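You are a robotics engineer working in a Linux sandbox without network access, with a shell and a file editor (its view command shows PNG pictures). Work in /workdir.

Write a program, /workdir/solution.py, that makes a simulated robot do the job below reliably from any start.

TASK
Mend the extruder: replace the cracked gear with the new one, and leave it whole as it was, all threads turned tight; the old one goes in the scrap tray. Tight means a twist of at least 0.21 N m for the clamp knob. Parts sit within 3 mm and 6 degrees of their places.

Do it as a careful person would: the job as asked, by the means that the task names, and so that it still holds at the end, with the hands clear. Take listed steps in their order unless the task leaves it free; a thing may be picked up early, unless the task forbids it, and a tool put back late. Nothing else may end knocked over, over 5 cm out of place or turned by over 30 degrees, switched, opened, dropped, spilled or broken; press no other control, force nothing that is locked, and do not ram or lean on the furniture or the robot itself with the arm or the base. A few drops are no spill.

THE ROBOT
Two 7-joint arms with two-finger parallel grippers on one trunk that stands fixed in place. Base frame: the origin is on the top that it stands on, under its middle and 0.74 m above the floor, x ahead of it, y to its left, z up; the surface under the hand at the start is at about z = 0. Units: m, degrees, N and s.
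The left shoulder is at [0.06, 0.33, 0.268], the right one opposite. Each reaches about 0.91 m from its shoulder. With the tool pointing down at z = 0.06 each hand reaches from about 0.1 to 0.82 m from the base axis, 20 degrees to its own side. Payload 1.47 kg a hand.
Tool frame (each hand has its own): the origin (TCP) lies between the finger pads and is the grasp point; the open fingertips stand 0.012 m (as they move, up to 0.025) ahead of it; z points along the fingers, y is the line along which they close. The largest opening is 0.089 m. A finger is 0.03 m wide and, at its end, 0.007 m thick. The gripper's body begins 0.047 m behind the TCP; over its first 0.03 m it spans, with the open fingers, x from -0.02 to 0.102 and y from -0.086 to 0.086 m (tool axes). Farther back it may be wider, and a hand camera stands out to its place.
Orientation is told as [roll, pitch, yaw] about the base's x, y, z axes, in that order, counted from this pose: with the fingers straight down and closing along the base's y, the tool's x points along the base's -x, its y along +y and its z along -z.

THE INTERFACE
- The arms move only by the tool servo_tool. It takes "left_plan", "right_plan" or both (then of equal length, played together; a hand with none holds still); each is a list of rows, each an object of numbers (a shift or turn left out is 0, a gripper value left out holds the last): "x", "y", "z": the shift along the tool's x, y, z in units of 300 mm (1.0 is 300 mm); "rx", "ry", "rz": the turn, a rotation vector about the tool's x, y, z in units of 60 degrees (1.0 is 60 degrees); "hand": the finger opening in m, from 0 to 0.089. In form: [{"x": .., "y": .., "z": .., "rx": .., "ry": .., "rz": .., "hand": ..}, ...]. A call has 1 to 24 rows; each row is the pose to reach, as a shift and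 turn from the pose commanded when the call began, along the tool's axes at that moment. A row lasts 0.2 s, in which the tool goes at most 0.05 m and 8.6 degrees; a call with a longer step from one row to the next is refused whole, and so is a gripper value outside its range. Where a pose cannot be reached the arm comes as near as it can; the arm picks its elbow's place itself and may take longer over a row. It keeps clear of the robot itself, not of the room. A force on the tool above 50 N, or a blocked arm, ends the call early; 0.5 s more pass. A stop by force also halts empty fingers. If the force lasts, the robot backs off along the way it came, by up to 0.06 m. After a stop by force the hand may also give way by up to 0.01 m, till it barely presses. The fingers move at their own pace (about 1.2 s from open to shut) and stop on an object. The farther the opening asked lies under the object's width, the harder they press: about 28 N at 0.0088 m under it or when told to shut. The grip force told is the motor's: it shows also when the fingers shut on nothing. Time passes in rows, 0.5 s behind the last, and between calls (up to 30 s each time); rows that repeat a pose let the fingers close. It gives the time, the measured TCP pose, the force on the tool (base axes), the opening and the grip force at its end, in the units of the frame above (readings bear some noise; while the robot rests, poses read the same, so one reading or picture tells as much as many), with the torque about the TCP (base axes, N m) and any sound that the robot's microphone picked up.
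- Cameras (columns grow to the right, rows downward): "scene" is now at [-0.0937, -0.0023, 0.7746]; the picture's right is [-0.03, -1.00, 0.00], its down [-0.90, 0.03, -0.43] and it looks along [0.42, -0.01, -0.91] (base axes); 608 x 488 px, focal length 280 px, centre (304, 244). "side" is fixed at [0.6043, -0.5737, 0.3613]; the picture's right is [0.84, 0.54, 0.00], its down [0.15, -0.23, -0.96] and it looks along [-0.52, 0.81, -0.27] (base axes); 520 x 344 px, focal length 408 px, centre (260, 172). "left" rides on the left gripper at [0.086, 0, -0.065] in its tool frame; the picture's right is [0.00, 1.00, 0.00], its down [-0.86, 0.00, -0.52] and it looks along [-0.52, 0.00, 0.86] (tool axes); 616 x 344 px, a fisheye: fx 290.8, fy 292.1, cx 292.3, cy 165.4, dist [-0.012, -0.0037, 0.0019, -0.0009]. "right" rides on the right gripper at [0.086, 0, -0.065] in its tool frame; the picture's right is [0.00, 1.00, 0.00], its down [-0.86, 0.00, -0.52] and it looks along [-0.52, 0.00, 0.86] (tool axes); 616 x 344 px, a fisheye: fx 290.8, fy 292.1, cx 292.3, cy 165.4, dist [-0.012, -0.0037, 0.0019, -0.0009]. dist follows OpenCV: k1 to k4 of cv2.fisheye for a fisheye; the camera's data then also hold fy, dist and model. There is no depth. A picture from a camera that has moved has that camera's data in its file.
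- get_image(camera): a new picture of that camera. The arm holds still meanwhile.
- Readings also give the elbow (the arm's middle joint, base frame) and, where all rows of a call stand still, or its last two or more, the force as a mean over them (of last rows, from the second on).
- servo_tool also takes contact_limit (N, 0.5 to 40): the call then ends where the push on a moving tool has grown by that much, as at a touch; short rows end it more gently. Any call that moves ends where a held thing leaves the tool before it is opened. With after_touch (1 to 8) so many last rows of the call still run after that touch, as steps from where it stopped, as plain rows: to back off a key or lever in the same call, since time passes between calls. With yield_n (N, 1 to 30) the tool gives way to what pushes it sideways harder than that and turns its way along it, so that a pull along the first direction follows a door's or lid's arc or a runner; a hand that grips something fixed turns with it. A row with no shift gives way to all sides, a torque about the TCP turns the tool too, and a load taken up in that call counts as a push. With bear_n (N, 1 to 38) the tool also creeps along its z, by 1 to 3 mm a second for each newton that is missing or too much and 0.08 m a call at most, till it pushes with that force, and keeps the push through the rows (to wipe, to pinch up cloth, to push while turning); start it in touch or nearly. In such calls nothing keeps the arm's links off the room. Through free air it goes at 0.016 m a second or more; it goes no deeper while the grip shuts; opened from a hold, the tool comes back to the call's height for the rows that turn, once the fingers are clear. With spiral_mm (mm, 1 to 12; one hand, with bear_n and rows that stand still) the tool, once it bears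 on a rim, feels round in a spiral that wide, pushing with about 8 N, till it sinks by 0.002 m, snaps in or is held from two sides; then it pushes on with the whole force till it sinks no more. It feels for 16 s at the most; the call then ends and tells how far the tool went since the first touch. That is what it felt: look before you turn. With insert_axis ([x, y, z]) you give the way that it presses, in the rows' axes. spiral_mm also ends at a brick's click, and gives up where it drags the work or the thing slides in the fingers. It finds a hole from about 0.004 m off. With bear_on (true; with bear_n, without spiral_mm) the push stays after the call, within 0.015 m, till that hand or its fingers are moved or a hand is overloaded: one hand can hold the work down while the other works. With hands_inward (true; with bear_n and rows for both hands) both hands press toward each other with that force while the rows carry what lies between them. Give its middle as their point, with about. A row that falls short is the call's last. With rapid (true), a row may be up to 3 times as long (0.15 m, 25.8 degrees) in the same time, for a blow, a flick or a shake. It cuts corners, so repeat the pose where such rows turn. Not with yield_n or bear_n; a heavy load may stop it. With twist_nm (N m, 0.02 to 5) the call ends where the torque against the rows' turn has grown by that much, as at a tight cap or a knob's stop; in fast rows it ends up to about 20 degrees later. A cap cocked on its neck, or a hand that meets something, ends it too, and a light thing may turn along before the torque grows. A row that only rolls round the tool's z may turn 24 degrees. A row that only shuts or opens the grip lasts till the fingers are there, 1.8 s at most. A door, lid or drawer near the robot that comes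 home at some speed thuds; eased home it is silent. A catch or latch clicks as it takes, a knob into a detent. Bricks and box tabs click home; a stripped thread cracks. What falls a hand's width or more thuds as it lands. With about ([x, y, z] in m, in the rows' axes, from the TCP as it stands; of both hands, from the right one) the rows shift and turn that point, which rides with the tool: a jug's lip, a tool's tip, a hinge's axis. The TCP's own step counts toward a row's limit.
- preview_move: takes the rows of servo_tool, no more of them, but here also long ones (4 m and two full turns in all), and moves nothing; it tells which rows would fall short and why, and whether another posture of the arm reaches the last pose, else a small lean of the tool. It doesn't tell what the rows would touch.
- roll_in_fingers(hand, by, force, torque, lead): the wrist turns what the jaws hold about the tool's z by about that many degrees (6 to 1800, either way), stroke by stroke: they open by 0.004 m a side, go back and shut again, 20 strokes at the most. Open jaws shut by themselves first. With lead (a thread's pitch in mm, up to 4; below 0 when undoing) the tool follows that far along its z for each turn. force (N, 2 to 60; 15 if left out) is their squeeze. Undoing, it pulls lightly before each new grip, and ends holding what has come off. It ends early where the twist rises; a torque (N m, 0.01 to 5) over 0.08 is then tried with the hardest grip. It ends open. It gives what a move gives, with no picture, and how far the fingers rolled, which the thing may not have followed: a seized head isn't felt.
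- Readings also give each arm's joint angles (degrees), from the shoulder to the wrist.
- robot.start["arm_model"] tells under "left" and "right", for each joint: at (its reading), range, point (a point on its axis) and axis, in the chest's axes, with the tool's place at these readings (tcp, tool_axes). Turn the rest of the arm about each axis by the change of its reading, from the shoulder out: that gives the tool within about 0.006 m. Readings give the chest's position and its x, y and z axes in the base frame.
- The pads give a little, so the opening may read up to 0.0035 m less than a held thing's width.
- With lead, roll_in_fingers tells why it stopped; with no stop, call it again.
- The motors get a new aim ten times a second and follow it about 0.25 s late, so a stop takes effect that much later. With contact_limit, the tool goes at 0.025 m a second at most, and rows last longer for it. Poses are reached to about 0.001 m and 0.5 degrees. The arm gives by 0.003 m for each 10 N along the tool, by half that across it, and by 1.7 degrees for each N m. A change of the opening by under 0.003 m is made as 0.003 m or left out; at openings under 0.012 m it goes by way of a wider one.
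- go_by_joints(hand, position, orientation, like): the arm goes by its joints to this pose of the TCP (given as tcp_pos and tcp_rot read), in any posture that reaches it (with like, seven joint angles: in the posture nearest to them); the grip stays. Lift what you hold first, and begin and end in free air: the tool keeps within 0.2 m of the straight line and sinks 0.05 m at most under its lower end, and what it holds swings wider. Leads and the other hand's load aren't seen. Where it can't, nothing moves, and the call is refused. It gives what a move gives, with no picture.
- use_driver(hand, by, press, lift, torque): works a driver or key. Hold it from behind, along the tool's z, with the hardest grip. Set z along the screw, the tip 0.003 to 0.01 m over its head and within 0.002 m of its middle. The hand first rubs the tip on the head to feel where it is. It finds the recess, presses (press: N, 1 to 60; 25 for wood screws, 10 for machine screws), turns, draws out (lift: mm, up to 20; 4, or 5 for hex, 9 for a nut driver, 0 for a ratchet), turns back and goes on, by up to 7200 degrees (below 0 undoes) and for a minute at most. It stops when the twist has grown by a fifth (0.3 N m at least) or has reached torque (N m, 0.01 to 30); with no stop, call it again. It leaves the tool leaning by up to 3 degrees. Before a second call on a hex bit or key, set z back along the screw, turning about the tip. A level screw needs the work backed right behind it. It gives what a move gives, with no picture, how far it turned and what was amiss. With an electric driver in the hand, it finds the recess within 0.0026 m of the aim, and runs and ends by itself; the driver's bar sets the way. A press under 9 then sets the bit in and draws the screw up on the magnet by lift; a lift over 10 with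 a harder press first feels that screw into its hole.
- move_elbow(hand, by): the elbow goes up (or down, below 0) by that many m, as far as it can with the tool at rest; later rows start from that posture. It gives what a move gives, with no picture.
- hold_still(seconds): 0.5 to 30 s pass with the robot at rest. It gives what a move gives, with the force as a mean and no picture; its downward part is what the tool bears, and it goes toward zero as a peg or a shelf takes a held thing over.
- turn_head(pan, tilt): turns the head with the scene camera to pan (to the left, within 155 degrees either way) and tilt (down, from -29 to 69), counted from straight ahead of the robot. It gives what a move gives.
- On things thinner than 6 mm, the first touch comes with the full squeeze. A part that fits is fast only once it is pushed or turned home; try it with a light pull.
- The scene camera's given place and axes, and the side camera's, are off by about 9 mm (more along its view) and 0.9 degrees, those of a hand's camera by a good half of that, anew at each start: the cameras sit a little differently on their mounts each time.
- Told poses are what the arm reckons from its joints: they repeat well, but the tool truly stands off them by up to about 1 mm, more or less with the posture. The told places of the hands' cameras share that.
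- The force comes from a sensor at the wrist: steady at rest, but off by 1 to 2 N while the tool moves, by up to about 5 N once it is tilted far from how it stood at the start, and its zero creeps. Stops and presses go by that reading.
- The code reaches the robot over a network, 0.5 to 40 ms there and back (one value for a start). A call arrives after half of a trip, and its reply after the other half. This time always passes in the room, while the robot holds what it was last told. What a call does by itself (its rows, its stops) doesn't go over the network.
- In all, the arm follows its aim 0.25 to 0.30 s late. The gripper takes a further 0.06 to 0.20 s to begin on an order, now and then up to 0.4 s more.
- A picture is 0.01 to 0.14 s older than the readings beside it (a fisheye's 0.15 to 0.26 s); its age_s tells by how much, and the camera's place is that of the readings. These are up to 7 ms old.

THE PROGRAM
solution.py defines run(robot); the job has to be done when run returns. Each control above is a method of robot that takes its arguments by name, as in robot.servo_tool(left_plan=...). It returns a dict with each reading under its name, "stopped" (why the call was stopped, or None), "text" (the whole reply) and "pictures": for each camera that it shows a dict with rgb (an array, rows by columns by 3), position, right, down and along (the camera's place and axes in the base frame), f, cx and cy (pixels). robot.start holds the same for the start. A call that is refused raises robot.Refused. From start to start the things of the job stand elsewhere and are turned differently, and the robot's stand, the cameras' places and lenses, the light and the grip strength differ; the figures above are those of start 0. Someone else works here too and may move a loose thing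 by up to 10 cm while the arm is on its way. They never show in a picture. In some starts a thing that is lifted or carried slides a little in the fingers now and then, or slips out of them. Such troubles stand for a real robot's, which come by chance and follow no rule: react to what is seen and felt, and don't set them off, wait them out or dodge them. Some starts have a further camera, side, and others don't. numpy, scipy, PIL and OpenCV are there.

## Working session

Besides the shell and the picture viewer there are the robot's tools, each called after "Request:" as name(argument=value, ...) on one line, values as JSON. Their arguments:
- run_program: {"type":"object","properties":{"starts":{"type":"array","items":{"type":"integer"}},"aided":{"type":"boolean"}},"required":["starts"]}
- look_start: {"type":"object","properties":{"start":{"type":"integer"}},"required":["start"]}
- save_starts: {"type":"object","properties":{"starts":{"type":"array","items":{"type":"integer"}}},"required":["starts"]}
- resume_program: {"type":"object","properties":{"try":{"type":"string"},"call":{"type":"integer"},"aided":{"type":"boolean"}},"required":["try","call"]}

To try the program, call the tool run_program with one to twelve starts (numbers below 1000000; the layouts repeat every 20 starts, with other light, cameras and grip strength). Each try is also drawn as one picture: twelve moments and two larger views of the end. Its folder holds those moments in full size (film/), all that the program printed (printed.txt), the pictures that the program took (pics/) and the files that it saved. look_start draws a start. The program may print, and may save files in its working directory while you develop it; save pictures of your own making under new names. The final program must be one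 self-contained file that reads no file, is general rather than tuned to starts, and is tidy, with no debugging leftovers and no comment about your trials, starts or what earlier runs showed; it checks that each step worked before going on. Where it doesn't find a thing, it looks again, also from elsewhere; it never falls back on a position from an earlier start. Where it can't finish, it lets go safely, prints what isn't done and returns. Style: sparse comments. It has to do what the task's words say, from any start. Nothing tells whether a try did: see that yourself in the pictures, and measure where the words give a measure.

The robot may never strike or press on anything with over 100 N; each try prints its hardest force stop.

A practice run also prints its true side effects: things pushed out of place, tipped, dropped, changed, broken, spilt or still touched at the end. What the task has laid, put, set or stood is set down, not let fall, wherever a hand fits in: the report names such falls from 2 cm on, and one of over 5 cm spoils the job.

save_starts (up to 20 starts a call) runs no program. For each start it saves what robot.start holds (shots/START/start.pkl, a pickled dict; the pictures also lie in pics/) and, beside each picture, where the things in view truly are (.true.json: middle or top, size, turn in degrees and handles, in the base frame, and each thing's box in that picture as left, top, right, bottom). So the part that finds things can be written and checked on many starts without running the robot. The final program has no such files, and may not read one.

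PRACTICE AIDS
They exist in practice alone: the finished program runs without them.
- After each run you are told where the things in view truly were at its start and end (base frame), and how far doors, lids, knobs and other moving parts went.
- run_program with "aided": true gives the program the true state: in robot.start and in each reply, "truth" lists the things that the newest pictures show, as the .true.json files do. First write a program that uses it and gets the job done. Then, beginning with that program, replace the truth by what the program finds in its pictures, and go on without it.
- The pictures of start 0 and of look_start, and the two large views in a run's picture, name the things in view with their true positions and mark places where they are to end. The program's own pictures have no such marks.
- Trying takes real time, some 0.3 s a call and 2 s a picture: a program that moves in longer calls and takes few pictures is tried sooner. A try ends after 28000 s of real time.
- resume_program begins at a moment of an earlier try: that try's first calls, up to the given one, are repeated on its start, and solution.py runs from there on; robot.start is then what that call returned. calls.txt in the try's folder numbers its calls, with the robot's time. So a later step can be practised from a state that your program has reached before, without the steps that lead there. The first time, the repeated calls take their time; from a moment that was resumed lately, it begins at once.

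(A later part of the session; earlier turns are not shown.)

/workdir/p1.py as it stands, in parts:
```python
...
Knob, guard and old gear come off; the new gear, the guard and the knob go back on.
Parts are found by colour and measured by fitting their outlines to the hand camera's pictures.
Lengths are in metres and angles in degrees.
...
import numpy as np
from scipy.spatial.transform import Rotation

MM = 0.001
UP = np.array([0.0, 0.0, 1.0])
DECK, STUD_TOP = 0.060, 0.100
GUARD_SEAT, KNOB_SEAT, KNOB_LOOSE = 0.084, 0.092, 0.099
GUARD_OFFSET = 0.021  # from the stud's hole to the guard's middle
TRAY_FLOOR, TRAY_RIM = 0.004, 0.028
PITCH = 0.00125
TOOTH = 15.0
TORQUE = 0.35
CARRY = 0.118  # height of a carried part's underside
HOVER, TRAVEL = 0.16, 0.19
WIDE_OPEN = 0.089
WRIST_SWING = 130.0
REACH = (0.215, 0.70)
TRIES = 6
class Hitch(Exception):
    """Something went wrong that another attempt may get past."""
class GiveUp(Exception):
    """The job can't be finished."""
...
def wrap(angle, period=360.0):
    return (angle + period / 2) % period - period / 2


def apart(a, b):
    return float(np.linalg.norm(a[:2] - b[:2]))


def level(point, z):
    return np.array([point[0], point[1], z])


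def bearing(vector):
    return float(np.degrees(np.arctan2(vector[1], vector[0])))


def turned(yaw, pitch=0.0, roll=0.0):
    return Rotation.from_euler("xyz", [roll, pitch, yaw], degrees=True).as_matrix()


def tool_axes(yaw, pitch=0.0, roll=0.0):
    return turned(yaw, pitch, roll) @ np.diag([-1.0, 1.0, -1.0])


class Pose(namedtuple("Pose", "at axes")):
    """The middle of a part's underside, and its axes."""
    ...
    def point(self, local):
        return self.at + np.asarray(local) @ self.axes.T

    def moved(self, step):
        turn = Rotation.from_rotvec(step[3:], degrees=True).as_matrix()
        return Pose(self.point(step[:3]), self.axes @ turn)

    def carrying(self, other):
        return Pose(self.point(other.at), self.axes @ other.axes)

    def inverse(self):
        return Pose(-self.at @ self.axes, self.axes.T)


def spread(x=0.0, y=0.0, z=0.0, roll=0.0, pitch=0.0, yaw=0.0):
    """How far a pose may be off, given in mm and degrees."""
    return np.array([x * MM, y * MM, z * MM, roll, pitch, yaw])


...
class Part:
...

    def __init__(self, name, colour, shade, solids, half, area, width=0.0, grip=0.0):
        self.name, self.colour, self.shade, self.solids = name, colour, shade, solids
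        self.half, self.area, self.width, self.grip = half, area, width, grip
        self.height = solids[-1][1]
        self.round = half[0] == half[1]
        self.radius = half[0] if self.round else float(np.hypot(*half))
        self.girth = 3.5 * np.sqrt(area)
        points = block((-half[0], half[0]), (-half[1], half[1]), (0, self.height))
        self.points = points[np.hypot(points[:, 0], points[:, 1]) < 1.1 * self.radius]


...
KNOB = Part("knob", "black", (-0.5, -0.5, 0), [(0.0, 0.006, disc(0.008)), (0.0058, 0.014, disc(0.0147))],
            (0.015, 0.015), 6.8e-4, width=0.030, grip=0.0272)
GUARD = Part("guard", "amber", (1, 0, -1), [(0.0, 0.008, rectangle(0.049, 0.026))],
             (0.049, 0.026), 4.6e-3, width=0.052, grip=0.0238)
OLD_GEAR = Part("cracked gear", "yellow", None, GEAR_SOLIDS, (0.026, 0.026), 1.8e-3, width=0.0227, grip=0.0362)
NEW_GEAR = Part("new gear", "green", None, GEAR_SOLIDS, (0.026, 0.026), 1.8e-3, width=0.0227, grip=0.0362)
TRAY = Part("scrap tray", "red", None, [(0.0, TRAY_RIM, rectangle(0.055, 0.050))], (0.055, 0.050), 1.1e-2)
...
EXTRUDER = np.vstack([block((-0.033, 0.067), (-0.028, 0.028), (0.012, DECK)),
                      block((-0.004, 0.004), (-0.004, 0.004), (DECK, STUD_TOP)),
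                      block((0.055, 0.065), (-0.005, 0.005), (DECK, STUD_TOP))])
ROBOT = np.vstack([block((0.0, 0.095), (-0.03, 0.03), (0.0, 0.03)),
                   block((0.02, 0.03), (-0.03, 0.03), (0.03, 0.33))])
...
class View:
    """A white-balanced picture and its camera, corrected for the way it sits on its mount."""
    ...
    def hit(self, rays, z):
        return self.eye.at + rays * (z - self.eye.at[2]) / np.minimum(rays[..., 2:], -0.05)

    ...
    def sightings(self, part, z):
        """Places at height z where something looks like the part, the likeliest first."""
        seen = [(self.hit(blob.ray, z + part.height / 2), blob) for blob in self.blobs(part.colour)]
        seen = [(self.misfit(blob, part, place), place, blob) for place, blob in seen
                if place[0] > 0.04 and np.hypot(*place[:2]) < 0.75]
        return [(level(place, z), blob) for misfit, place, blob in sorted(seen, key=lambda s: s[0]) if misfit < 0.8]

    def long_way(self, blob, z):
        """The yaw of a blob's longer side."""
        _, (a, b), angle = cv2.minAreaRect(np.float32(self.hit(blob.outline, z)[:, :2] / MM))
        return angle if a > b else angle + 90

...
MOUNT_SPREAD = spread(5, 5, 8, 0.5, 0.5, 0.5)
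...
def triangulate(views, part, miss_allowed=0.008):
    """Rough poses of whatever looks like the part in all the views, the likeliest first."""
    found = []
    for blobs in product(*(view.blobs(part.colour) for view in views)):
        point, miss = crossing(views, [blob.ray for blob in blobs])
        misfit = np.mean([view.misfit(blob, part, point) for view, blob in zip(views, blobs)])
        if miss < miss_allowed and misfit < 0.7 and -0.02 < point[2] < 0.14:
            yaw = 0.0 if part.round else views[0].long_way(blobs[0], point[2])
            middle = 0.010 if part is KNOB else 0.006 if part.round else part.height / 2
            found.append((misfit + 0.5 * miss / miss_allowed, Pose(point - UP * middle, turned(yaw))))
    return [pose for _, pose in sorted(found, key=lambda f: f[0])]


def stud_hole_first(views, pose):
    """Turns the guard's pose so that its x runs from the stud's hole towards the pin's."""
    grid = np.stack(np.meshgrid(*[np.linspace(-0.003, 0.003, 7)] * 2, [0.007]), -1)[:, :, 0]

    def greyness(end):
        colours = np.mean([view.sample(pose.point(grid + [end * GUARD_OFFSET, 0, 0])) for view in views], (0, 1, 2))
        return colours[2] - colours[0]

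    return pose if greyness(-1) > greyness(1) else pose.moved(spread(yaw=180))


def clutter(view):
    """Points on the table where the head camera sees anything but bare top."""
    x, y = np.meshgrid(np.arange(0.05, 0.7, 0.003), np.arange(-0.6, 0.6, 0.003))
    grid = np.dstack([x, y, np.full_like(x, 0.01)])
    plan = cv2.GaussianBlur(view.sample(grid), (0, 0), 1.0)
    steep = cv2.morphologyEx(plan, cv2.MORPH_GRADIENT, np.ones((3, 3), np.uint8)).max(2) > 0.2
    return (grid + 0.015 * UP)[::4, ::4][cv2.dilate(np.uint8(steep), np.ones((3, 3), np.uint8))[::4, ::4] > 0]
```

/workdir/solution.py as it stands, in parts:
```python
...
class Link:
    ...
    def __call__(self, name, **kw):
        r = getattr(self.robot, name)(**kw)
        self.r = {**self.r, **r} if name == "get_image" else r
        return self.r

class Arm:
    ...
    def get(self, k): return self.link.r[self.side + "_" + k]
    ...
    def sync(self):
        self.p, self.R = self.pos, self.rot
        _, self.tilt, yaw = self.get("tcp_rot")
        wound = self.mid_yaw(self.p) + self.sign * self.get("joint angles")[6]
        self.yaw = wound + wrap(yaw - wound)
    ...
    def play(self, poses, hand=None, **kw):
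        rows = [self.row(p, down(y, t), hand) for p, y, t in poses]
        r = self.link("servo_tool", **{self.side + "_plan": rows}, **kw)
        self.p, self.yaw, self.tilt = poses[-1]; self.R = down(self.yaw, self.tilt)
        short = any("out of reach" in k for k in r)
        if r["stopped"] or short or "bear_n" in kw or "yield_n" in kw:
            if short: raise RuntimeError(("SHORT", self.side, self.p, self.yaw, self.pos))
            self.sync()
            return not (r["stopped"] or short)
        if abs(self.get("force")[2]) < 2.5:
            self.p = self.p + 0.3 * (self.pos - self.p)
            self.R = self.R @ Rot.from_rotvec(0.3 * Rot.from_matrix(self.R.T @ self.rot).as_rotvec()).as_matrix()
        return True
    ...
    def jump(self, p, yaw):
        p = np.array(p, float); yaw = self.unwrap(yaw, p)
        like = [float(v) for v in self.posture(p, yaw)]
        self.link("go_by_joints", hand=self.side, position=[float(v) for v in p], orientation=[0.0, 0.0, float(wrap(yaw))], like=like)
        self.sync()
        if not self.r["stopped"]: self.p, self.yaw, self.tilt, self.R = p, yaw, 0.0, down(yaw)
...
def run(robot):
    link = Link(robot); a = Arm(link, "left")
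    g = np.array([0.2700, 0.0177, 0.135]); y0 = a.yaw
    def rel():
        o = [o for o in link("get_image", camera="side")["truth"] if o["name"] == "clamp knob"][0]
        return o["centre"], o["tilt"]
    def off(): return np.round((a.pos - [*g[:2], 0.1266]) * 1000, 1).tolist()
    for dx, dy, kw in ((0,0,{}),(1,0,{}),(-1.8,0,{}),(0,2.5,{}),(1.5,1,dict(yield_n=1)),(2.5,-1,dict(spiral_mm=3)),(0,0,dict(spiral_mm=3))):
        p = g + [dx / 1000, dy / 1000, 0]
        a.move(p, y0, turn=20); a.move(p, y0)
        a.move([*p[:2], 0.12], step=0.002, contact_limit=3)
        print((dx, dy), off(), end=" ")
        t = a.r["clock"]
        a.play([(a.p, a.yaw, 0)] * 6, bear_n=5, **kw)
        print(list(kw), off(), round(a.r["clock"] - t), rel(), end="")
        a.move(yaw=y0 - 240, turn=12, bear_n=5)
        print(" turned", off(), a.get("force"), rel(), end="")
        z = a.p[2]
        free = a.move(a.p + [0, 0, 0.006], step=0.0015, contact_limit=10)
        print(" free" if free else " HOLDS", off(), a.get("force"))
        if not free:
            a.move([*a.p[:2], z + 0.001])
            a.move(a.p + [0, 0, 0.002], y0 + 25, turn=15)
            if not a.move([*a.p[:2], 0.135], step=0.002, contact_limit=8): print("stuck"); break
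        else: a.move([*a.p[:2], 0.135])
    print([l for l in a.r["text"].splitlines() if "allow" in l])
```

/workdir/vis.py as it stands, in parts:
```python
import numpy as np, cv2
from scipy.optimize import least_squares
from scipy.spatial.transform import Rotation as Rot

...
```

View /workdir/v/a.png

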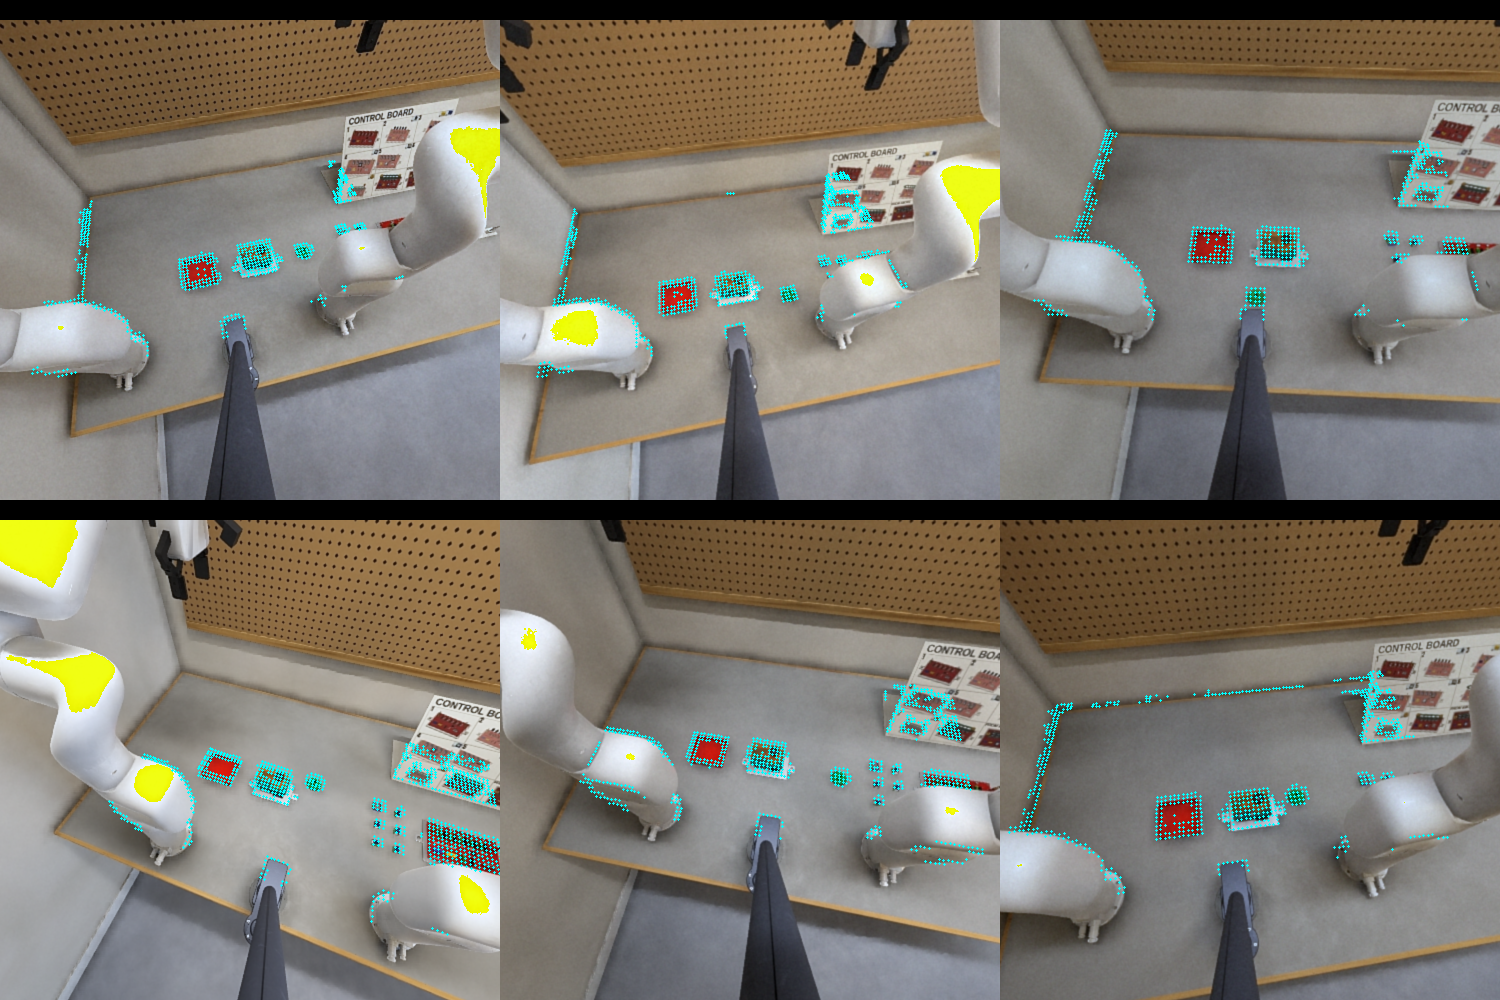

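```bash
cd /workdir && python - <<'E'
s=open('p1.py').read()
s=s.replace("from scipy.spatial.transform","from scipy.optimize import least_squares\nfrom scipy.spatial.transform")
s=s.replace('''def stud_hole_first(''','''def rough_mount(views, part, place):
    """The camera's mount and the part's place, from the middles of its blobs; its height is known."""
    rays = []
    for view in views:
        seen = [(apart(at, place), blob) for at, blob in view.sightings(part, place[2]) if apart(at, place) < 0.05]
        if not seen:
            raise Hitch(f"the {part.name} is not in every picture")
        rays.append(min(seen, key=lambda s: s[0])[1].ray @ view.eye.axes)

    def residuals(x):
        for view in views:
            view.eye = view.told.moved(x[2:] * MOUNT_SPREAD)
        hits = [view.hit(view.eye.axes @ ray, place[2] + part.middle) for view, ray in zip(views, rays)]
        return np.concatenate([*((hit - place)[:2] / MM - x[:2] for hit in hits), x[2:]])

    x = least_squares(residuals, np.zeros(8)).x
    return x[2:] * MOUNT_SPREAD, place + level(x * MM, 0)


def stud_hole_first(''')
s=s.replace('''            middle = 0.010 if part is KNOB else 0.006 if part.round else part.height / 2
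''','').replace("UP * middle","UP * part.middle")
s=s.replace("solids, half, area, width=0.0, grip=0.0):","solids, half, area, middle, width=0.0, grip=0.0):").replace("self.half, self.area, self.width, self.grip = half, area, width, grip","self.half, self.area, self.middle, self.width, self.grip = half, area, middle, width, grip")
s=s.replace("6.8e-4, width","6.8e-4, 0.010, width").replace("4.6e-3, width","4.6e-3, 0.004, width").replace("1.8e-3, width","1.9e-3, 0.005, width").replace("1.1e-2)","1.1e-2, 0.014)")
s=s.replace("z + part.height / 2), blob)","z + part.middle), blob)")
open('p1.py','w').write(s)
E
cat > p2.py <<'E'


# ---------------------------------------------------------------- arms

class Link:
    """Calls the robot and keeps its latest readings."""

    def __init__(self, robot):
        self.robot, self.readings = robot, dict(robot.start)

    def __call__(self, control, **arguments):
        try:
            reply = getattr(self.robot, control)(**arguments)
        except self.robot.Refused as refusal:
            raise Hitch(f"{control} was refused: {refusal}")
        self.readings.update(reply)
        return reply


class Arm:
    """Moves one hand in the base frame. Its yaw is unwrapped, so that it follows the wrist's last joint."""

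    def __init__(self, link, side):
        self.link, self.side = link, side
        self.sign = 1 if side == "left" else -1
        self.shoulder = np.array([0.06, 0.33 * self.sign, 0.268])
        self.mount = None
        self.parked = False
        self.part = self.held = None
        self.adopt_readings()

    def read(self, name):
        return self.link.readings[f"{self.side}_{name}"]

    @property
    def tool(self):
        roll, pitch, yaw = self.read("tcp_rot")
        return Pose(np.array(self.read("tcp_pos")), tool_axes(yaw, pitch, roll))

    @property
    def at(self):
        return self.aim.at

    def adopt_readings(self):
        self.aim = self.tool
        _, self.pitch, yaw = self.read("tcp_rot")
        wound = self.mid_yaw(self.at) + self.sign * self.read("joint angles")[6]
        self.yaw = wound + wrap(yaw - wound)

    def mid_yaw(self, point):
        return bearing(point - self.shoulder) + 180 * self.sign

    def unwrapped(self, yaw, point):
        return self.mid_yaw(point) + wrap(yaw - self.mid_yaw(point))

    def yaws(self, point, step=10):
        return self.mid_yaw(point) + np.arange(-WRIST_SWING, WRIST_SWING + 1, step)

    def slack(self, *points):
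        """How far inside this arm's reach the points lie."""
        return min(min(r - REACH[0], REACH[1] - r) for r in (apart(p, self.shoulder) for p in points))

    def play(self, poses, yaw, pitch, **guards):
        """Runs through the poses; False if a guard ended the move early."""
        for first in range(0, len(poses), 24):
            rows = []
            for pose in poses[first:first + 24]:
                step = self.aim.inverse().carrying(pose)
                values = [*step.at / 0.3, *Rotation.from_matrix(step.axes).as_rotvec(degrees=True) / 60]
                rows.append(dict(zip(("x", "y", "z", "rx", "ry", "rz"), map(float, values))))
            reply = self.link("servo_tool", **{f"{self.side}_plan": rows}, **guards)
            self.aim, self.yaw, self.pitch = pose, yaw, pitch
            short = any("out of reach" in key for key in reply)
            if reply["stopped"] or short or "bear_n" in guards:
                self.adopt_readings()
            elif np.linalg.norm(self.read("force")) < 2.5:
                # Rows count from the commanded pose, which isn't told; this keeps the reckoning from drifting.
                lag = self.aim.inverse().carrying(self.tool)
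                self.aim = self.aim.moved(0.3 * np.r_[lag.at, Rotation.from_matrix(lag.axes).as_rotvec(degrees=True)])
            self.check_hold()
            if short or reply["stopped"] and not guards:
                raise Hitch(reply["stopped"] or "a pose was out of reach")
            if reply["stopped"]:
                return False
        return True

    def move(self, to=None, yaw=None, pitch=0.0, step=0.045, **guards):
        to = self.at if to is None else to
        yaw = self.yaw if yaw is None else yaw
        count = 1 + int(max(np.linalg.norm(to - self.at) / step, np.hypot(yaw - self.yaw, pitch - self.pitch) / 7.5))
        start, goal = np.r_[self.at, self.yaw, self.pitch], np.r_[to, yaw, pitch]
        poses = [Pose(s[:3], tool_axes(*s[3:])) for s in np.linspace(start, goal, count + 1)[1:]]
        return self.play(poses, yaw, pitch, **guards)

    def feel(self, to, force=3.0):
        """Goes slowly and stops at a touch; True if there was none."""
        return self.move(to, pitch=self.pitch, step=0.005, contact_limit=force)

    def roll(self, by, rise=0.0, pace=22.0, **guards):
        """Turns the hand about its own axis, anticlockwise as seen from above."""
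        shares = np.linspace(0, 1, 2 + int(abs(by) / pace))[1:]
        poses = [self.aim.moved(np.array([0, 0, -rise, 0, 0, -by]) * share) for share in shares]
        return self.play(poses, self.yaw + by, self.pitch, **guards)

    def posture(self, point, yaw):
        """Joint angles that keep the arm in one upright plane."""
        upper, fore = 0.2977, 0.3512
        out, height = apart(point, self.shoulder) - 0.076, point[2] - 0.021
        span = np.hypot(out, height)
        at_shoulder, at_elbow = np.degrees(np.arccos(np.clip(
            [(upper ** 2 + span ** 2 - fore ** 2) / (2 * upper * span),
             (upper ** 2 + fore ** 2 - span ** 2) / (2 * upper * fore)], -1, 1)))
        shoulder, elbow = np.degrees(np.arctan2(out, height)) - at_shoulder - 10.2, 202.9 - at_elbow
        return [-self.sign * bearing(point - self.shoulder), shoulder, 0, elbow, 0, 180 - elbow - shoulder,
                self.sign * (yaw - self.mid_yaw(point))]

    def rise(self, z=TRAVEL):
        if self.at[2] < z - 0.005:
            self.move(level(self.at, z), pitch=self.pitch)

    def travel(self, to, yaw):
        """Goes up, across by the joints, and down to the pose."""
        self.rise()
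        above, yaw = level(to, max(to[2], TRAVEL)), self.unwrapped(yaw, to)
        reply = self.link("go_by_joints", hand=self.side, position=above.tolist(),
                          orientation=[0.0, 0.0, float(wrap(yaw))], like=list(map(float, self.posture(above, yaw))))
        self.parked = False
        self.adopt_readings()
        if reply["stopped"]:
            raise Hitch(reply["stopped"])
        self.aim, self.yaw, self.pitch = Pose(above, tool_axes(yaw)), yaw, 0.0
        if to[2] < TRAVEL:
            self.move(to)

    def park(self):
        if not self.parked:
            self.rise(0.3)
            self.travel(np.array([0.42, 0.33 * self.sign, 0.56]), 90 * self.sign)
            self.parked = True

    def fingers(self, opening):
        self.part = self.held = None
        if abs(opening - self.read("opening")) > 0.002:
            self.link("servo_tool", **{f"{self.side}_plan": [{"hand": float(opening)}]})

    def grip(self, part, pose):
        self.fingers(0.0)
        if abs(self.read("opening") - part.width) > 0.0025:
            raise Hitch(f"the fingers did not close on the {part.name}")
        self.part, self.held = part, self.tool.inverse().carrying(pose)

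    def check_hold(self):
        if self.part and self.read("opening") < self.part.width - 0.004:
            name, self.part = self.part.name, None
            raise Hitch(f"the {name} left the fingers")

    def look(self):
        self.link("hold_still", seconds=0.5)
        self.check_hold()
        picture = self.link("get_image", camera=self.side)["pictures"][self.side]
        return View(picture, np.zeros(6) if self.mount is None else self.mount)


def hand_clearance(points, at, axes, opening):
    """The distance of the points from the hand and from the way it comes along its axis."""
    x, y, z = ((points - at) @ axes).T
    boxes = [(-0.015, 0.015, opening / 2 + 0.012, 0.025), (-0.02, 0.02, opening / 2 + 0.042, -0.005),
             (-0.02, 0.102, 0.086, -0.047), (-0.047, 0.11, 0.07, -0.077)]
    return min(np.max([back - x, x - front, abs(y) - side, z - tip], 0).min() for back, front, side, tip in boxes)


# ---------------------------------------------------------------- the job

class Job:
    def __init__(self, robot):
        self.link = Link(robot)
        self.arms = [Arm(self.link, side) for side in ("left", "right")]
        self.arm = self.main = self.arms[0]
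        self.where, self.seat = {}, {}
        self.stud = None
        self.fixed = ROBOT

    # ------------------------------------------------------------ room

    def obstacles(self, but=None):
        loose = [pose.point(part.points) for part, pose in self.where.items() if part is not but and part is not TRAY]
        if TRAY in self.where:
            walls = (abs(TRAY.points[:, :2]) > np.array(TRAY.half) - MM).any(1)
            loose.append(self.where[TRAY].point(TRAY.points[walls]))
        return np.vstack([self.fixed, *loose])

    def nearby(self, at, but):
        points = self.obstacles(but)
        return np.vstack([points[np.linalg.norm(points[:, :2] - at[:2], axis=1) < 0.2], -UP])

    def roomiest(self, part, at, yaws, wish):
        """Of these yaws the one that leaves the hand most room, and that room."""
        points = self.nearby(at, part)
        rooms = [min(hand_clearance(points, at, tool_axes(yaw), part.width + 0.02), 0.03) for yaw in yaws]
        return max(zip(yaws, rooms), key=lambda choice: choice[1] - 3e-5 * abs(choice[0] - wish))

    def use_arm_for(self, *points):
        arm = max(self.arms, key=lambda a: a.slack(*points) + (a is self.main and a.slack(*points) > 0))
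        if arm.slack(points[0]) < -0.02:
            raise Hitch("no arm reaches there")
        if arm is not self.arm:
            self.arm.park()
        self.arm = arm
        return arm

    def on_stud(self, part, pose):
        hole = pose.point([-GUARD_OFFSET if part is GUARD else 0, 0, 0])
        return apart(hole, self.stud.at) < 0.004 and pose.at[2] > DECK - 0.004 and pose.lean < 15

    def seated(self, part, pose):
        return np.linalg.norm(pose.at - self.seat[part].at) < 0.0025 and pose.lean < 5

    # ------------------------------------------------------------ looking

    def overview(self, pan=0.0):
        for arm in self.arms:
            arm.park()
        self.link("turn_head", pan=pan, tilt=69.0)
        self.link("hold_still", seconds=0.5)
        return View(self.link("get_image", camera="scene")["pictures"]["scene"])

    def survey(self):
        """Finds the extruder, the tray and the new gear with the head camera, and picks the arm."""
        for pan in (0.0, 35.0, -35.0):
            view = self.overview(pan)
            knobs, trays = view.sightings(KNOB, KNOB_SEAT), view.sightings(TRAY, 0.0)
            found = [knob for guard, _ in view.sightings(GUARD, GUARD_SEAT) for knob, _ in knobs
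                     if apart(knob, guard) < 0.04]
            if found and trays:
                break
        else:
            raise Hitch("the extruder and the tray were not both found")
        self.where = {KNOB: Pose(found[0], np.eye(3)),
                      TRAY: Pose(trays[0][0], turned(view.long_way(trays[0][1], TRAY_RIM)))}
        for at, _ in view.sightings(NEW_GEAR, 0.0)[:1]:
            self.where[NEW_GEAR] = Pose(at, np.eye(3))
        others = clutter(view)
        for part, pose in self.where.items():
            others = others[np.linalg.norm(others[:, :2] - pose.at[:2], axis=1) > (0.14 if part is KNOB else
                                                                                   part.radius + 0.03)]
        self.fixed = np.vstack([ROBOT, others])
        places = [pose.at for pose in self.where.values()]
        self.arm = self.main = max(self.arms, key=lambda arm: arm.slack(*places))

    def circle(self, arm, at):
        """Views of a place from four sides and heights, for calibrating the hand's camera."""
        views = []
        for turn, aside, z in ((120, 0.0, 0.19), (40, 0.04, 0.15), (-40, -0.04, 0.175), (-120, 0.0, 0.145)):
            yaw = arm.mid_yaw(at) + turn
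            (arm.move if views else arm.travel)(level(at + tool_axes(yaw)[:, 1] * aside, z), yaw)
            views.append(arm.look())
        return views

    def measure_extruder(self):
        """Calibrates the hand's camera on the knob and the guard, which also places the stud."""
        arm = self.arm
        arm.mount = None
        views = self.circle(arm, self.where[KNOB].at)
        mount, knob = rough_mount(views, KNOB, self.where[KNOB].at)
        guards = [(at, blob) for at, blob in views[0].sightings(GUARD, GUARD_SEAT) if apart(at, knob) < 0.04]
        if not guards:
            raise Hitch("there is no guard under the knob")
        towards_pin = bearing(guards[0][0] - knob)
        axes = turned(towards_pin + wrap(views[0].long_way(guards[0][1], GUARD_SEAT) - towards_pin, 180))
        things = [(KNOB, Pose(knob, axes), spread(2, 2)),
                  (GUARD, Pose(level(knob + axes[:, 0] * GUARD_OFFSET, GUARD_SEAT), axes), spread(2, 2, yaw=3))]
        (knob, guard), shares, mount = fit(views, things, mount)
        if min(shares) < 0.4:
            raise Hitch("the extruder's outline did not fit")
        arm.mount = mount
        self.stud = Pose(level(knob.at, 0.0), guard.axes)
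        gear = Pose(level(knob.at, DECK), guard.axes)
        self.seat = {KNOB: knob, GUARD: guard, OLD_GEAR: gear, NEW_GEAR: gear}
        self.where.update({KNOB: knob, GUARD: guard, OLD_GEAR: gear})
        self.fixed = np.vstack([self.fixed, self.stud.point(EXTRUDER)])

    def places_to_look(self, part):
        if part in self.where:
            yield self.where[part].at
        for pan in (0.0, 30.0, -30.0):
            for at, _ in self.overview(pan).sightings(part, 0.0)[:2]:
                yield at
        for angle in range(0, 360, 60):
            yield self.stud.at + turned(angle)[:, 0] * 0.13

    def locate(self, part, *then):
        """Measures a part's pose from two sides; the arm is chosen to reach the further places too."""
        for place in self.places_to_look(part):
            for _ in range(3):
                if max(arm.slack(place) for arm in self.arms) < -0.02:
                    break
                pose, place = self.inspect(part, place, then)
                if pose:
                    self.where[part] = pose
                    return pose
                if place is None:
                    break
        raise GiveUp(f"the {part.name} was not found")

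    def inspect(self, part, place, then):
        """The part's pose if it lies about here, else a better place to look at, if there is one."""
        arm = self.use_arm_for(place, *then)
        arm.rise()
        arm.fingers(WIDE_OPEN)
        if arm.mount is None:
            arm.mount = rough_mount(self.circle(arm, place), part, level(place, 0.0))[0]
        above = level(place, max(HOVER, place[2] + 0.075))
        facing, _ = self.roomiest(part, level(place, place[2] + part.grip), arm.yaws(place)[4:-4], arm.yaw)
        views = []
        for yaw in sorted((facing - 45, facing + 45), key=lambda y: abs(y - arm.yaw)):
            if views:
                arm.roll(yaw - arm.yaw)
            else:
                arm.travel(above, yaw)
            views.append(arm.look())
        for rough in triangulate(views, part)[:3]:
            if apart(rough.at, place) > 0.05:
                return None, rough.at
            pose, share = best_fit(views, part, [rough], spread(3, 3, 3, 10, 10, 0 if part is KNOB else 5))
            if share > 0.4:
                return (stud_hole_first(views, pose) if part is GUARD else pose), None
        seen = [at for view in views for at, _ in view.sightings(part, 0.0) if apart(at, place) > 0.02]
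        return None, seen[0] if seen else None

    def knob_height(self, expected):
        starts = [Pose(level(self.stud.at, expected + dz), np.eye(3)) for dz in (0, -0.003, 0.003)]
        pose, share = best_fit([self.arm.look()], KNOB, starts, spread(0.2, 0.2, 3))
        if share < 0.4:
            raise Hitch("the knob is not on the stud")
        self.where[KNOB] = pose
        return pose.at[2]

    def measure_hold(self):
        """Finds where the part now sits in the fingers; if it slides, then mostly along them."""
        arm, part = self.arm, self.arm.part
        view = arm.look()
        expected = arm.tool.carrying(arm.held)
        starts = [expected.moved(spread(z=-slide)) for slide in (0, 3, 6, 9)]
        leeway = spread(0.5, 0.5, 3, 1, 1, 5 * (part is not KNOB)) if part.round else spread(2, 0.5, 3, 0.5, 5, 0.5)
        pose, share = best_fit([view], part, starts, leeway)
        if share < 0.15:
            raise Hitch(f"the {part.name} sits badly in the fingers")
        arm.held = arm.tool.inverse().carrying(pose)

    # ------------------------------------------------------------ handling

    def pick(self, part, pose):
        arm = self.arm
        at = pose.at + UP * part.grip
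        yaws = arm.yaws(at) if part.round else [arm.unwrapped(pose.yaw + turn, at) for turn in (0, 180)]
        yaw, room = self.roomiest(part, at, yaws, arm.mid_yaw(self.stud.at))
        arm.travel(level(at, HOVER), yaw)
        arm.fingers(part.width + 0.018)
        if room > 0.008:
            arm.move(at + UP * 0.035)
        elif not arm.feel(at + UP * 0.035):
            raise Hitch(f"something is in the way to the {part.name}")
        (pose,), (share,), _ = fit([arm.look()], [(part, pose, spread(2, 2, 0.3, yaw=0 if part is KNOB else 2))])
        if share < 0.35:
            raise Hitch(f"the {part.name} is no longer where it was")
        self.where[part] = pose
        at = pose.at + UP * part.grip
        arm.move(at + UP * 0.03, yaw if part.round else yaw + wrap(pose.yaw - yaw, 180))
        if not arm.feel(at, force=5) and arm.at[2] > at[2] + 0.003:
            raise Hitch(f"the fingers met something over the {part.name}")
        arm.grip(part, pose)
        if self.on_stud(part, pose) and not arm.feel(level(at, STUD_TOP + part.grip + 0.002), force=30):
            raise Hitch(f"the {part.name} did not come off")

    def hand_for(self, place, yaw):
        """Where the hand has to be, at this yaw, for the held part to be at the place."""
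        return place - tool_axes(yaw) @ self.arm.held.at

    def carry(self, place, yaw):
        self.arm.rise(CARRY + self.arm.part.grip)
        self.arm.move(self.hand_for(level(place, CARRY), yaw), yaw)
        self.where[self.arm.part] = Pose(level(place, 0.0), self.arm.tool.carrying(self.arm.held).axes)

    def easy_yaw(self, place):
        """The hand's yaw, turned only as far as the wrist needs at this place."""
        mid = self.arm.mid_yaw(place)
        return float(np.clip(self.arm.yaw, mid - WRIST_SWING + TOOTH, mid + WRIST_SWING - TOOTH))

    def let_go(self):
        self.where[self.arm.part] = self.arm.tool.carrying(self.arm.held)
        self.arm.fingers(self.arm.part.width + 0.018)

    def set_down(self, place):
        arm = self.arm
        goal = self.hand_for(place, arm.yaw)
        arm.move(goal + UP * 0.04)
        arm.feel(goal - UP * 0.003)
        if arm.at[2] > goal[2] + 0.014:
            self.fixed = np.vstack([self.fixed, level(place, 0.03)])
            raise Hitch("the place to set down was not free")
        self.let_go()

    def free_spot(self):
        """A place on the table near the extruder with room for the held part and the hand, and a yaw for it."""
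        arm, part = self.arm, self.arm.part
        points = self.obstacles(part)
        others = [pose.at for other, pose in self.where.items() if other is not part and pose.at[2] < 0.03]
        best = None
        for radius, angle in product((0.11, 0.13, 0.16, 0.2), range(0, 360, 15)):
            place = self.stud.point([0.02, 0, 0]) + turned(angle)[:, 0] * radius
            free = np.linalg.norm(points[:, :2] - place[:2], axis=1).min() - part.radius
            if free < 0.02 or arm.slack(place) < 0.04 or place[0] < 0.16:
                continue
            yaws = [yaw for yaw in self.easy_yaw(place) + np.arange(-90, 91, 30)
                    if abs(yaw - arm.mid_yaw(place)) <= WRIST_SWING]
            yaw, room = self.roomiest(part, place + UP * part.grip, yaws, arm.yaw)
            elbow_room = min([apart(place, other) for other in others] + [0.13])
            merit = 4 * room + elbow_room - 0.5 * radius - 3e-4 * abs(yaw - arm.yaw)
            if room > 0.01 and (best is None or merit > best[0]):
                best = merit, place, yaw
        if best is None:
            raise GiveUp("there is no free place on the table")
        return best[1:]

    def lay_aside(self):
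        place, yaw = self.free_spot()
        self.carry(place, yaw)
        self.set_down(place)

    def into_tray(self):
        arm = self.arm
        for _ in range(3):
            place = self.where[TRAY].at
            if arm.slack(place) < -0.02:
                break
            self.carry(place, self.roomiest(OLD_GEAR, place + UP * OLD_GEAR.grip, arm.yaws(place), arm.yaw)[0])
            arm.move(arm.at + UP * 0.03)
            view = arm.look()
            seen = view.sightings(TRAY, 0.0)
            if not seen:
                break
            rough = Pose(seen[0][0], turned(view.long_way(seen[0][1], TRAY_RIM)))
            self.where[TRAY] = fit([view], [(TRAY, rough, spread(5, 5, yaw=5))])[0][0]
            if apart(self.where[TRAY].at, place) < 0.03:
                place = level(self.where[TRAY].at, TRAY_FLOOR)
                arm.move(self.hand_for(level(place, 0.07), arm.yaw))
                return self.set_down(place)
        self.lay_aside()
        self.locate(TRAY)

    def in_tray(self, part, pose):
        x, y, z = self.where[TRAY].inverse().point(pose.at)
        return abs(x) < TRAY.half[0] - 0.015 and abs(y) < TRAY.half[1] - 0.015 and z < 0.02

    def onto_stud(self):
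        """Lowers the held part over the stud, and feels it home if it catches on the way."""
        arm, part = self.arm, self.arm.part
        seat = self.seat[part]
        place = level(seat.at, KNOB_LOOSE) if part is KNOB else seat.at

        def aligned_yaw():
            turn = seat.yaw - Pose(np.zeros(3), tool_axes(arm.yaw)).carrying(arm.held).yaw
            if part is GUARD:
                return arm.unwrapped(arm.yaw + turn, place)
            return self.easy_yaw(place) + (0 if part is KNOB else wrap(turn + arm.yaw - self.easy_yaw(place), TOOTH))

        self.carry(place, aligned_yaw())
        self.measure_hold()
        goal = self.hand_for(place, aligned_yaw())
        arm.move(level(goal, goal[2] - place[2] + STUD_TOP + 0.005), aligned_yaw())
        arm.feel(goal - UP * 0.003)
        sway = 0 if part is KNOB else 1.5 if part is GUARD else TOOTH / 2
        for search in ("yield", "sway", "spiral", "yield", "sway", "spiral"):
            if arm.at[2] < goal[2] + (0.0012 if part is KNOB else 0.003):
                break
            turns = np.sin(np.linspace(0, 2 * np.pi, 17)) * sway if search == "sway" else np.zeros(6)
            guards = {"yield": {"yield_n": 1}, "sway": {}, "spiral": {"spiral_mm": 3}}[search]
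            arm.play([arm.aim.moved(spread(yaw=turn)) for turn in turns], arm.yaw, arm.pitch, bear_n=6, **guards)
        else:
            if arm.at[2] > goal[2] + 0.005:
                raise Hitch(f"the {part.name} did not go on")
        if part is KNOB:
            self.start_thread()
        self.let_go()

    # ------------------------------------------------------------ the thread

    def start_thread(self):
        """Turns the held knob about its own axis while bearing on it."""
        arm = self.arm
        centre = arm.aim.point(arm.held.at)
        for end in (arm.mid_yaw(centre) + 50, arm.mid_yaw(centre) - WRIST_SWING):
            yaws = np.linspace(arm.yaw, end, 2 + int(abs(end - arm.yaw) / 7.8))[1:]
            arm.play([Pose(level(self.hand_for(centre, yaw), arm.at[2]), tool_axes(yaw)) for yaw in yaws],
                     end, 0.0, bear_n=4)

    def take_knob(self, z, side):
        """Turns the open hand to one end of the wrist's swing and grips the knob; returns the knob's height."""
        arm = self.arm
        yaw = arm.mid_yaw(self.stud.at) + side * WRIST_SWING
        if apart(arm.at, self.stud.at) > 0.005 or arm.at[2] > z + KNOB.grip + 0.01:
            arm.travel(level(self.stud.at, z + KNOB.grip + 0.025), yaw)
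            arm.fingers(KNOB.width + 0.014)
        else:
            arm.fingers(KNOB.width + 0.014)
            arm.roll(yaw - arm.yaw)
        z = self.knob_height(z)
        if not arm.feel(level(self.stud.at, z + KNOB.grip), force=8):
            raise Hitch("the fingers met something over the knob")
        arm.grip(KNOB, self.where[KNOB])
        return z

    def unscrew(self, z):
        """Ends with the knob off the stud and in the fingers."""
        arm, stroke = self.arm, 2 * WRIST_SWING
        for _ in range(20):
            z = self.take_knob(z, -1)
            arm.roll(stroke, PITCH * stroke / 360)
            z += PITCH * stroke / 360
            if z > KNOB_LOOSE - 0.002 and arm.feel(arm.at + UP * 0.006, force=4):
                return
        raise GiveUp("the knob does not come off")

    def screw_down(self, z):
        arm, stroke = self.arm, 2 * WRIST_SWING
        for _ in range(20):
            z = self.take_knob(z, 1)
            if z > KNOB_LOOSE - 0.001:
                arm.move(arm.at - UP * MM)
            free = arm.roll(-stroke, -PITCH * stroke / 360, pace=12, twist_nm=0.12)
            if not free and z < KNOB_SEAT + 0.002:
                return
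            z -= PITCH * stroke / 360 * free
        raise GiveUp("the knob does not go down")

    def tighten(self):
        arm = self.arm
        for _ in range(3):
            self.take_knob(KNOB_SEAT, 0.3)
            arm.part = None
            reply = self.link("roll_in_fingers", hand=arm.side, by=90, force=30, lead=PITCH / MM, torque=TORQUE)
            arm.adopt_readings()
            if "torque" in (reply["stopped"] or ""):
                return
        raise GiveUp("the knob did not take the torque")

    # ------------------------------------------------------------ steps

    def recover(self):
        """Frees the hand after a hitch without letting anything fall."""
        arm = self.arm
        self.link("hold_still", seconds=1.0)
        arm.adopt_readings()
        if arm.part and arm.read("opening") > arm.part.width - 0.004:
            pose = arm.tool.carrying(arm.held)
            if arm.part is KNOB and self.on_stud(KNOB, pose) and pose.at[2] < STUD_TOP:
                return self.let_go()
            if pose.at[2] < CARRY - 0.005 and not arm.feel(arm.at + UP * (CARRY - pose.at[2]), force=30):
                return self.let_go()
            return self.lay_aside()
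        arm.fingers(max(arm.read("opening"), 0.03) + 0.01 if arm.read("opening") < 0.06 else arm.read("opening"))

    def persist(self, attempt):
        """Repeats an attempt until it reports success."""
        hitch = None
        for _ in range(TRIES):
            try:
                if hitch:
                    self.recover()
                hitch = None
                if attempt():
                    return
            except Hitch as error:
                hitch = error
                print(f"Trying again: {error}")
        raise GiveUp(str(hitch or "it did not work in several attempts"))

    def find_extruder(self):
        self.survey()
        self.measure_extruder()
        return True

    def take_off(self, part):
        pose = self.locate(part)
        if pose.at[2] < 0.02:
            return True
        if part is KNOB and self.on_stud(KNOB, pose):
            self.unscrew(pose.at[2])
        else:
            self.pick(part, pose)
        self.lay_aside()

    def scrap_old_gear(self):
        pose = self.locate(OLD_GEAR, self.where[TRAY].at)
        if self.in_tray(OLD_GEAR, pose):
            return True
        if self.seated(OLD_GEAR, pose):
            self.seat[NEW_GEAR] = Pose(self.seat[NEW_GEAR].at, turned(pose.yaw))
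        self.pick(OLD_GEAR, pose)
        self.into_tray()

    def put_on(self, part):
        pose = self.locate(part, self.stud.at)
        if self.on_stud(part, pose) if part is KNOB else self.seated(part, pose):
            return True
        self.pick(part, pose)
        self.onto_stud()

    def fasten(self):
        if self.put_on(KNOB):
            self.use_arm_for(self.stud.at)
            self.screw_down(self.where[KNOB].at[2])
            self.tighten()
            return self.seated(KNOB, self.locate(KNOB))

    def steps(self):
        return [("find the extruder", self.find_extruder),
                ("take the knob off", lambda: self.take_off(KNOB)),
                ("take the guard off", lambda: self.take_off(GUARD)),
                ("put the cracked gear in the scrap tray", self.scrap_old_gear),
                ("fit the new gear", lambda: self.put_on(NEW_GEAR)),
                ("put the guard back", lambda: self.put_on(GUARD)),
                ("screw the knob on tight", self.fasten)]


def run(robot):
    job = Job(robot)
    steps = job.steps()
    try:
        while steps:
            job.persist(steps[0][1])
            steps.pop(0)
        print("The extruder is mended.")
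    except GiveUp as why:
        print(f"Stopped: {why}. Not done: {'; '.join(name for name, _ in steps)}.")
    for _ in range(3):
        try:
            job.recover()
            job.arm.rise(0.25)
            return
        except (Hitch, GiveUp) as why:
            print(f"The hand is not clear yet: {why}")
E
cat > dbg.py <<'E'


# ======== development trace
import pickle as _pk, time as _tm, traceback as _tb
np.set_printoptions(suppress=True, linewidth=200)
_N = {KNOB: "clamp knob", GUARD: "gear guard", OLD_GEAR: "cracked gear", NEW_GEAR: "new gear", TRAY: "scrap tray"}
_LOG, _OUT, _S = [], open("trace.txt", "w"), {"truth": {}, "calls": 0}
def _say(*a):
    print("%3d %5.1f" % (_S["calls"], _S.get("clock", 0)), *a, file=_OUT, flush=True)
_call = Link.__call__
def _c(self, control, **kw):
    r = _call(self, control, **kw); _S["calls"] += 1; _S["clock"] = self.readings["clock"]; _S["link"] = self
    if control == "get_image":
        for o in r.get("truth") or []: _S["truth"][o["name"]] = o
        arm = [a for a in _S["job"].arms if a.side == kw["camera"]]
        _LOG.append(dict(pic=r["pictures"][kw["camera"]], truth=r.get("truth"), call=_S["calls"], who=[f.name for f in _tb.extract_stack()][-5:-1],
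                         mount=arm[0].mount if arm else None, read={k: v for k, v in self.readings.items() if k.startswith(kw["camera"])}))
    elif r.get("stopped") and not ({"contact_limit", "twist_nm"} & set(kw)) or "50" in (r.get("stopped") or "")[10:]: _say("STOP", control, r["stopped"][:150])
    if control == "roll_in_fingers": _say("   rolled", r.get("fingers rolled"))
    return r
Link.__call__ = _c
def _err(part, pose):
    o = _S["truth"].get(_N[part])
    s = "%s at %s yaw %.1f lean %.1f" % (part.name, (pose.at * 1000).round(1), pose.yaw, pose.lean)
    if o:
        e = (pose.point(UP * part.height / 2) - o["centre"]) * 1000
        s += " | err %s yaw %.1f tilt %s" % (e.round(1), wrap(pose.yaw - o["yaw"], 15 if part.round else 360), o["tilt"])
    return s
_fit = fit
def fit(views, things, *a, **k):
    r = _fit(views, things, *a, **k); _S["share"] = np.round(r[1], 2); return r
_best = best_fit
def best_fit(*a):
    r = _best(*a); _S["share"] = round(r[1], 2); return r
def _wrap(cls, name, after):
    f = getattr(cls, name)
    def g(self, *a, **k):
        r = f(self, *a, **k); after(self, a, r); return r
    setattr(cls, name, g)
_wrap(Job, "__init__", lambda j, a, r: _S.update(job=j))
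_wrap(Job, "measure_extruder", lambda j, a, r: _say("calib", j.arm.side, (j.arm.mount * [1e3, 1e3, 1e3, 1, 1, 1]).round(2), _S["share"], _err(KNOB, j.seat[KNOB]), _err(GUARD, j.seat[GUARD])))
_wrap(Job, "inspect", lambda j, a, r: _say("inspect", j.arm.side, _S["share"], _err(a[0], r[0]) if r[0] else ("MISS", a[0].name, a[1].round(3), r[1], _S["truth"].get(_N[a[0]]))))
_wrap(Job, "knob_height", lambda j, a, r: _say("   knob z %.1f" % (r * 1000), _S["share"], _S["truth"].get("clamp knob", {}).get("foot_top_z")))
_wrap(Job, "measure_hold", lambda j, a, r: _say("hold", (j.arm.held.at * 1000).round(1), _S["share"], _err(j.arm.part, j.arm.tool.carrying(j.arm.held))))
_wrap(Arm, "grip", lambda m, a, r: _say("grip", m.read("opening"), m.read("finger_force"), (m.held.at * 1000).round(1), "yaw %.0f" % m.yaw, _S["share"], _err(*a)) if a[0] is not KNOB or a[1].at[2] < 0.05 else 0)
_wrap(Arm, "play", lambda m, a, r: _say("   bear ->", (m.at * 1000).round(1), m.read("force")) if m.part and len(a[0]) in (6, 17) and m.at[2] < 0.14 else 0)
_wrap(Job, "let_go", lambda j, a, r: _say("let go at", (j.arm.at * 1000).round(1)))
_hi = Hitch.__init__
def _h(self, *a): _hi(self, *a); _say("HITCH", *a, [f.name for f in _tb.extract_stack()][-6:-1])
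Hitch.__init__ = _h
_run = run
def run(robot):
    try: _run(robot)
    finally: _pk.dump(_LOG, open("log.pkl", "wb"))
E
cat p1.py p2.py dbg.py > solution.py && python -c "import ast;ast.parse(open('solution.py').read())"
```

```text
(no output)
```

Request:
run_program(starts=[0,7,12], aided=true)

```text
start 0: the program ran to its end; ended at 513 s after 389 calls; force stops 1, the hardest at 50 N; side effects: none; picture: runs/020_start0/film.png
truly, at the start (base frame, m): new gear middle [0.21, -0.185, 0.012], turned 141.0 degrees; gear guard middle [0.27, 0.039, 0.088], turned -90.0 degrees; clamp knob middle [0.27, 0.018, 0.099], turned -90.0 degrees; cracked gear middle [0.27, 0.018, 0.072], turned -82.0 degrees; scrap top [0.28, 0.23, 0.004], turned -90.0 degrees; scrap tray middle [0.28, 0.23, 0.014], turned -90.0 degrees; wireless module middle [0.325, -0.31, 0.007], turned -84.0 degrees; stepper driver middle [0.26, -0.315, 0.012], turned 90.0 degrees; stepper driver middle [0.32, -0.375, 0.012], turned -78.0 degrees; stepper driver middle [0.2, -0.315, 0.012], turned 0.0 degrees; stepper driver middle [0.26, -0.375, 0.012], turned -98.0 degrees
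truly, at the end (base frame, m): new gear middle [0.27, 0.018, 0.072], turned 142.0 degrees; gear guard middle [0.27, 0.039, 0.088], turned -90.0 degrees; clamp knob middle [0.27, 0.018, 0.099], turned 75.0 degrees; cracked gear middle [0.281, 0.229, 0.016], turned -84.0 degrees; scrap top [0.28, 0.23, 0.004], turned -90.0 degrees; scrap tray middle [0.28, 0.23, 0.014], turned -90.0 degrees; stepper driver middle [0.26, -0.315, 0.012], turned 90.0 degrees; wireless module middle [0.325, -0.31, 0.007], turned -84.0 degrees; stepper driver middle [0.2, -0.315, 0.012], turned 0.0 degrees
Trying again: the new gear is no longer where it was
The extruder is mended.

start 7: the program ran to its end; ended at 486 s after 388 calls; force stops 0; side effects: none; picture: runs/020_start7/film.png
truly, at the start (base frame, m): new gear middle [0.439, 0.0, 0.012], turned -104.0 degrees; gear guard middle [0.32, -0.111, 0.088], turned -90.0 degrees; clamp knob middle [0.32, -0.132, 0.099], turned -90.0 degrees; cracked gear middle [0.32, -0.132, 0.072], turned -82.0 degrees; scrap top [0.33, 0.08, 0.004], turned -90.0 degrees; scrap tray middle [0.33, 0.08, 0.014], turned -90.0 degrees; wireless module middle [0.375, -0.46, 0.007], turned -84.0 degrees; stepper driver middle [0.31, -0.465, 0.012], turned 90.0 degrees; stepper driver middle [0.25, -0.465, 0.012], turned 0.0 degrees; stepper driver middle [0.37, -0.525, 0.012], turned -78.0 degrees; stepper driver middle [0.31, -0.525, 0.012], turned -98.0 degrees; stepper driver middle [0.25, -0.525, 0.012], turned -90.0 degrees
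truly, at the end (base frame, m): new gear middle [0.32, -0.132, 0.072], turned -113.0 degrees; gear guard middle [0.32, -0.111, 0.088], turned -90.0 degrees; clamp knob middle [0.425, -0.141, 0.007], turned 24.0 degrees; cracked gear middle [0.329, 0.081, 0.016], turned -85.0 degrees; scrap top [0.33, 0.08, 0.004], turned -90.0 degrees; scrap tray middle [0.33, 0.08, 0.014], turned -90.0 degrees; stepper driver middle [0.31, -0.465, 0.012], turned 90.0 degrees; wireless module middle [0.375, -0.46, 0.007], turned -84.0 degrees; stepper driver middle [0.25, -0.465, 0.012], turned 0.0 degrees
Stopped: it did not work in several attempts. Not done: put the guard back; screw the knob on tight.

start 12: the program ran to its end; ended at 454 s after 392 calls; force stops 0; side effects: none; picture: runs/020_start12/film.png
truly, at the start (base frame, m): new gear middle [0.383, -0.005, 0.012], turned -58.0 degrees; gear guard middle [0.23, 0.061, 0.088], turned 90.0 degrees; clamp knob middle [0.23, 0.082, 0.099], turned 90.0 degrees; cracked gear middle [0.23, 0.082, 0.072], turned 98.0 degrees; scrap top [0.22, -0.13, 0.004], turned 90.0 degrees; stepper driver middle [0.3, 0.415, 0.012], turned 180.0 degrees; stepper driver middle [0.24, 0.415, 0.012], turned -90.0 degrees; scrap tray middle [0.22, -0.13, 0.014], turned 90.0 degrees; stepper driver middle [0.3, 0.475, 0.012], turned 90.0 degrees; wireless module middle [0.175, 0.41, 0.007], turned 96.0 degrees; stepper driver middle [0.24, 0.475, 0.012], turned 82.0 degrees; stepper driver middle [0.18, 0.475, 0.012], turned 102.0 degrees
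truly, at the end (base frame, m): new gear middle [0.23, 0.082, 0.072], turned -54.0 degrees; gear guard middle [0.23, 0.062, 0.088], turned 90.0 degrees; clamp knob middle [0.324, 0.153, 0.007], turned -118.0 degrees; cracked gear middle [0.22, -0.127, 0.016], turned 94.0 degrees; scrap top [0.22, -0.13, 0.004], turned 90.0 degrees; scrap tray middle [0.22, -0.13, 0.014], turned 90.0 degrees; stepper driver middle [0.24, 0.415, 0.012], turned -90.0 degrees; wireless module middle [0.175, 0.41, 0.007], turned 96.0 degrees; stepper driver middle [0.3, 0.415, 0.012], turned 180.0 degrees
Stopped: it did not work in several attempts. Not done: put the guard back; screw the knob on tight.
```

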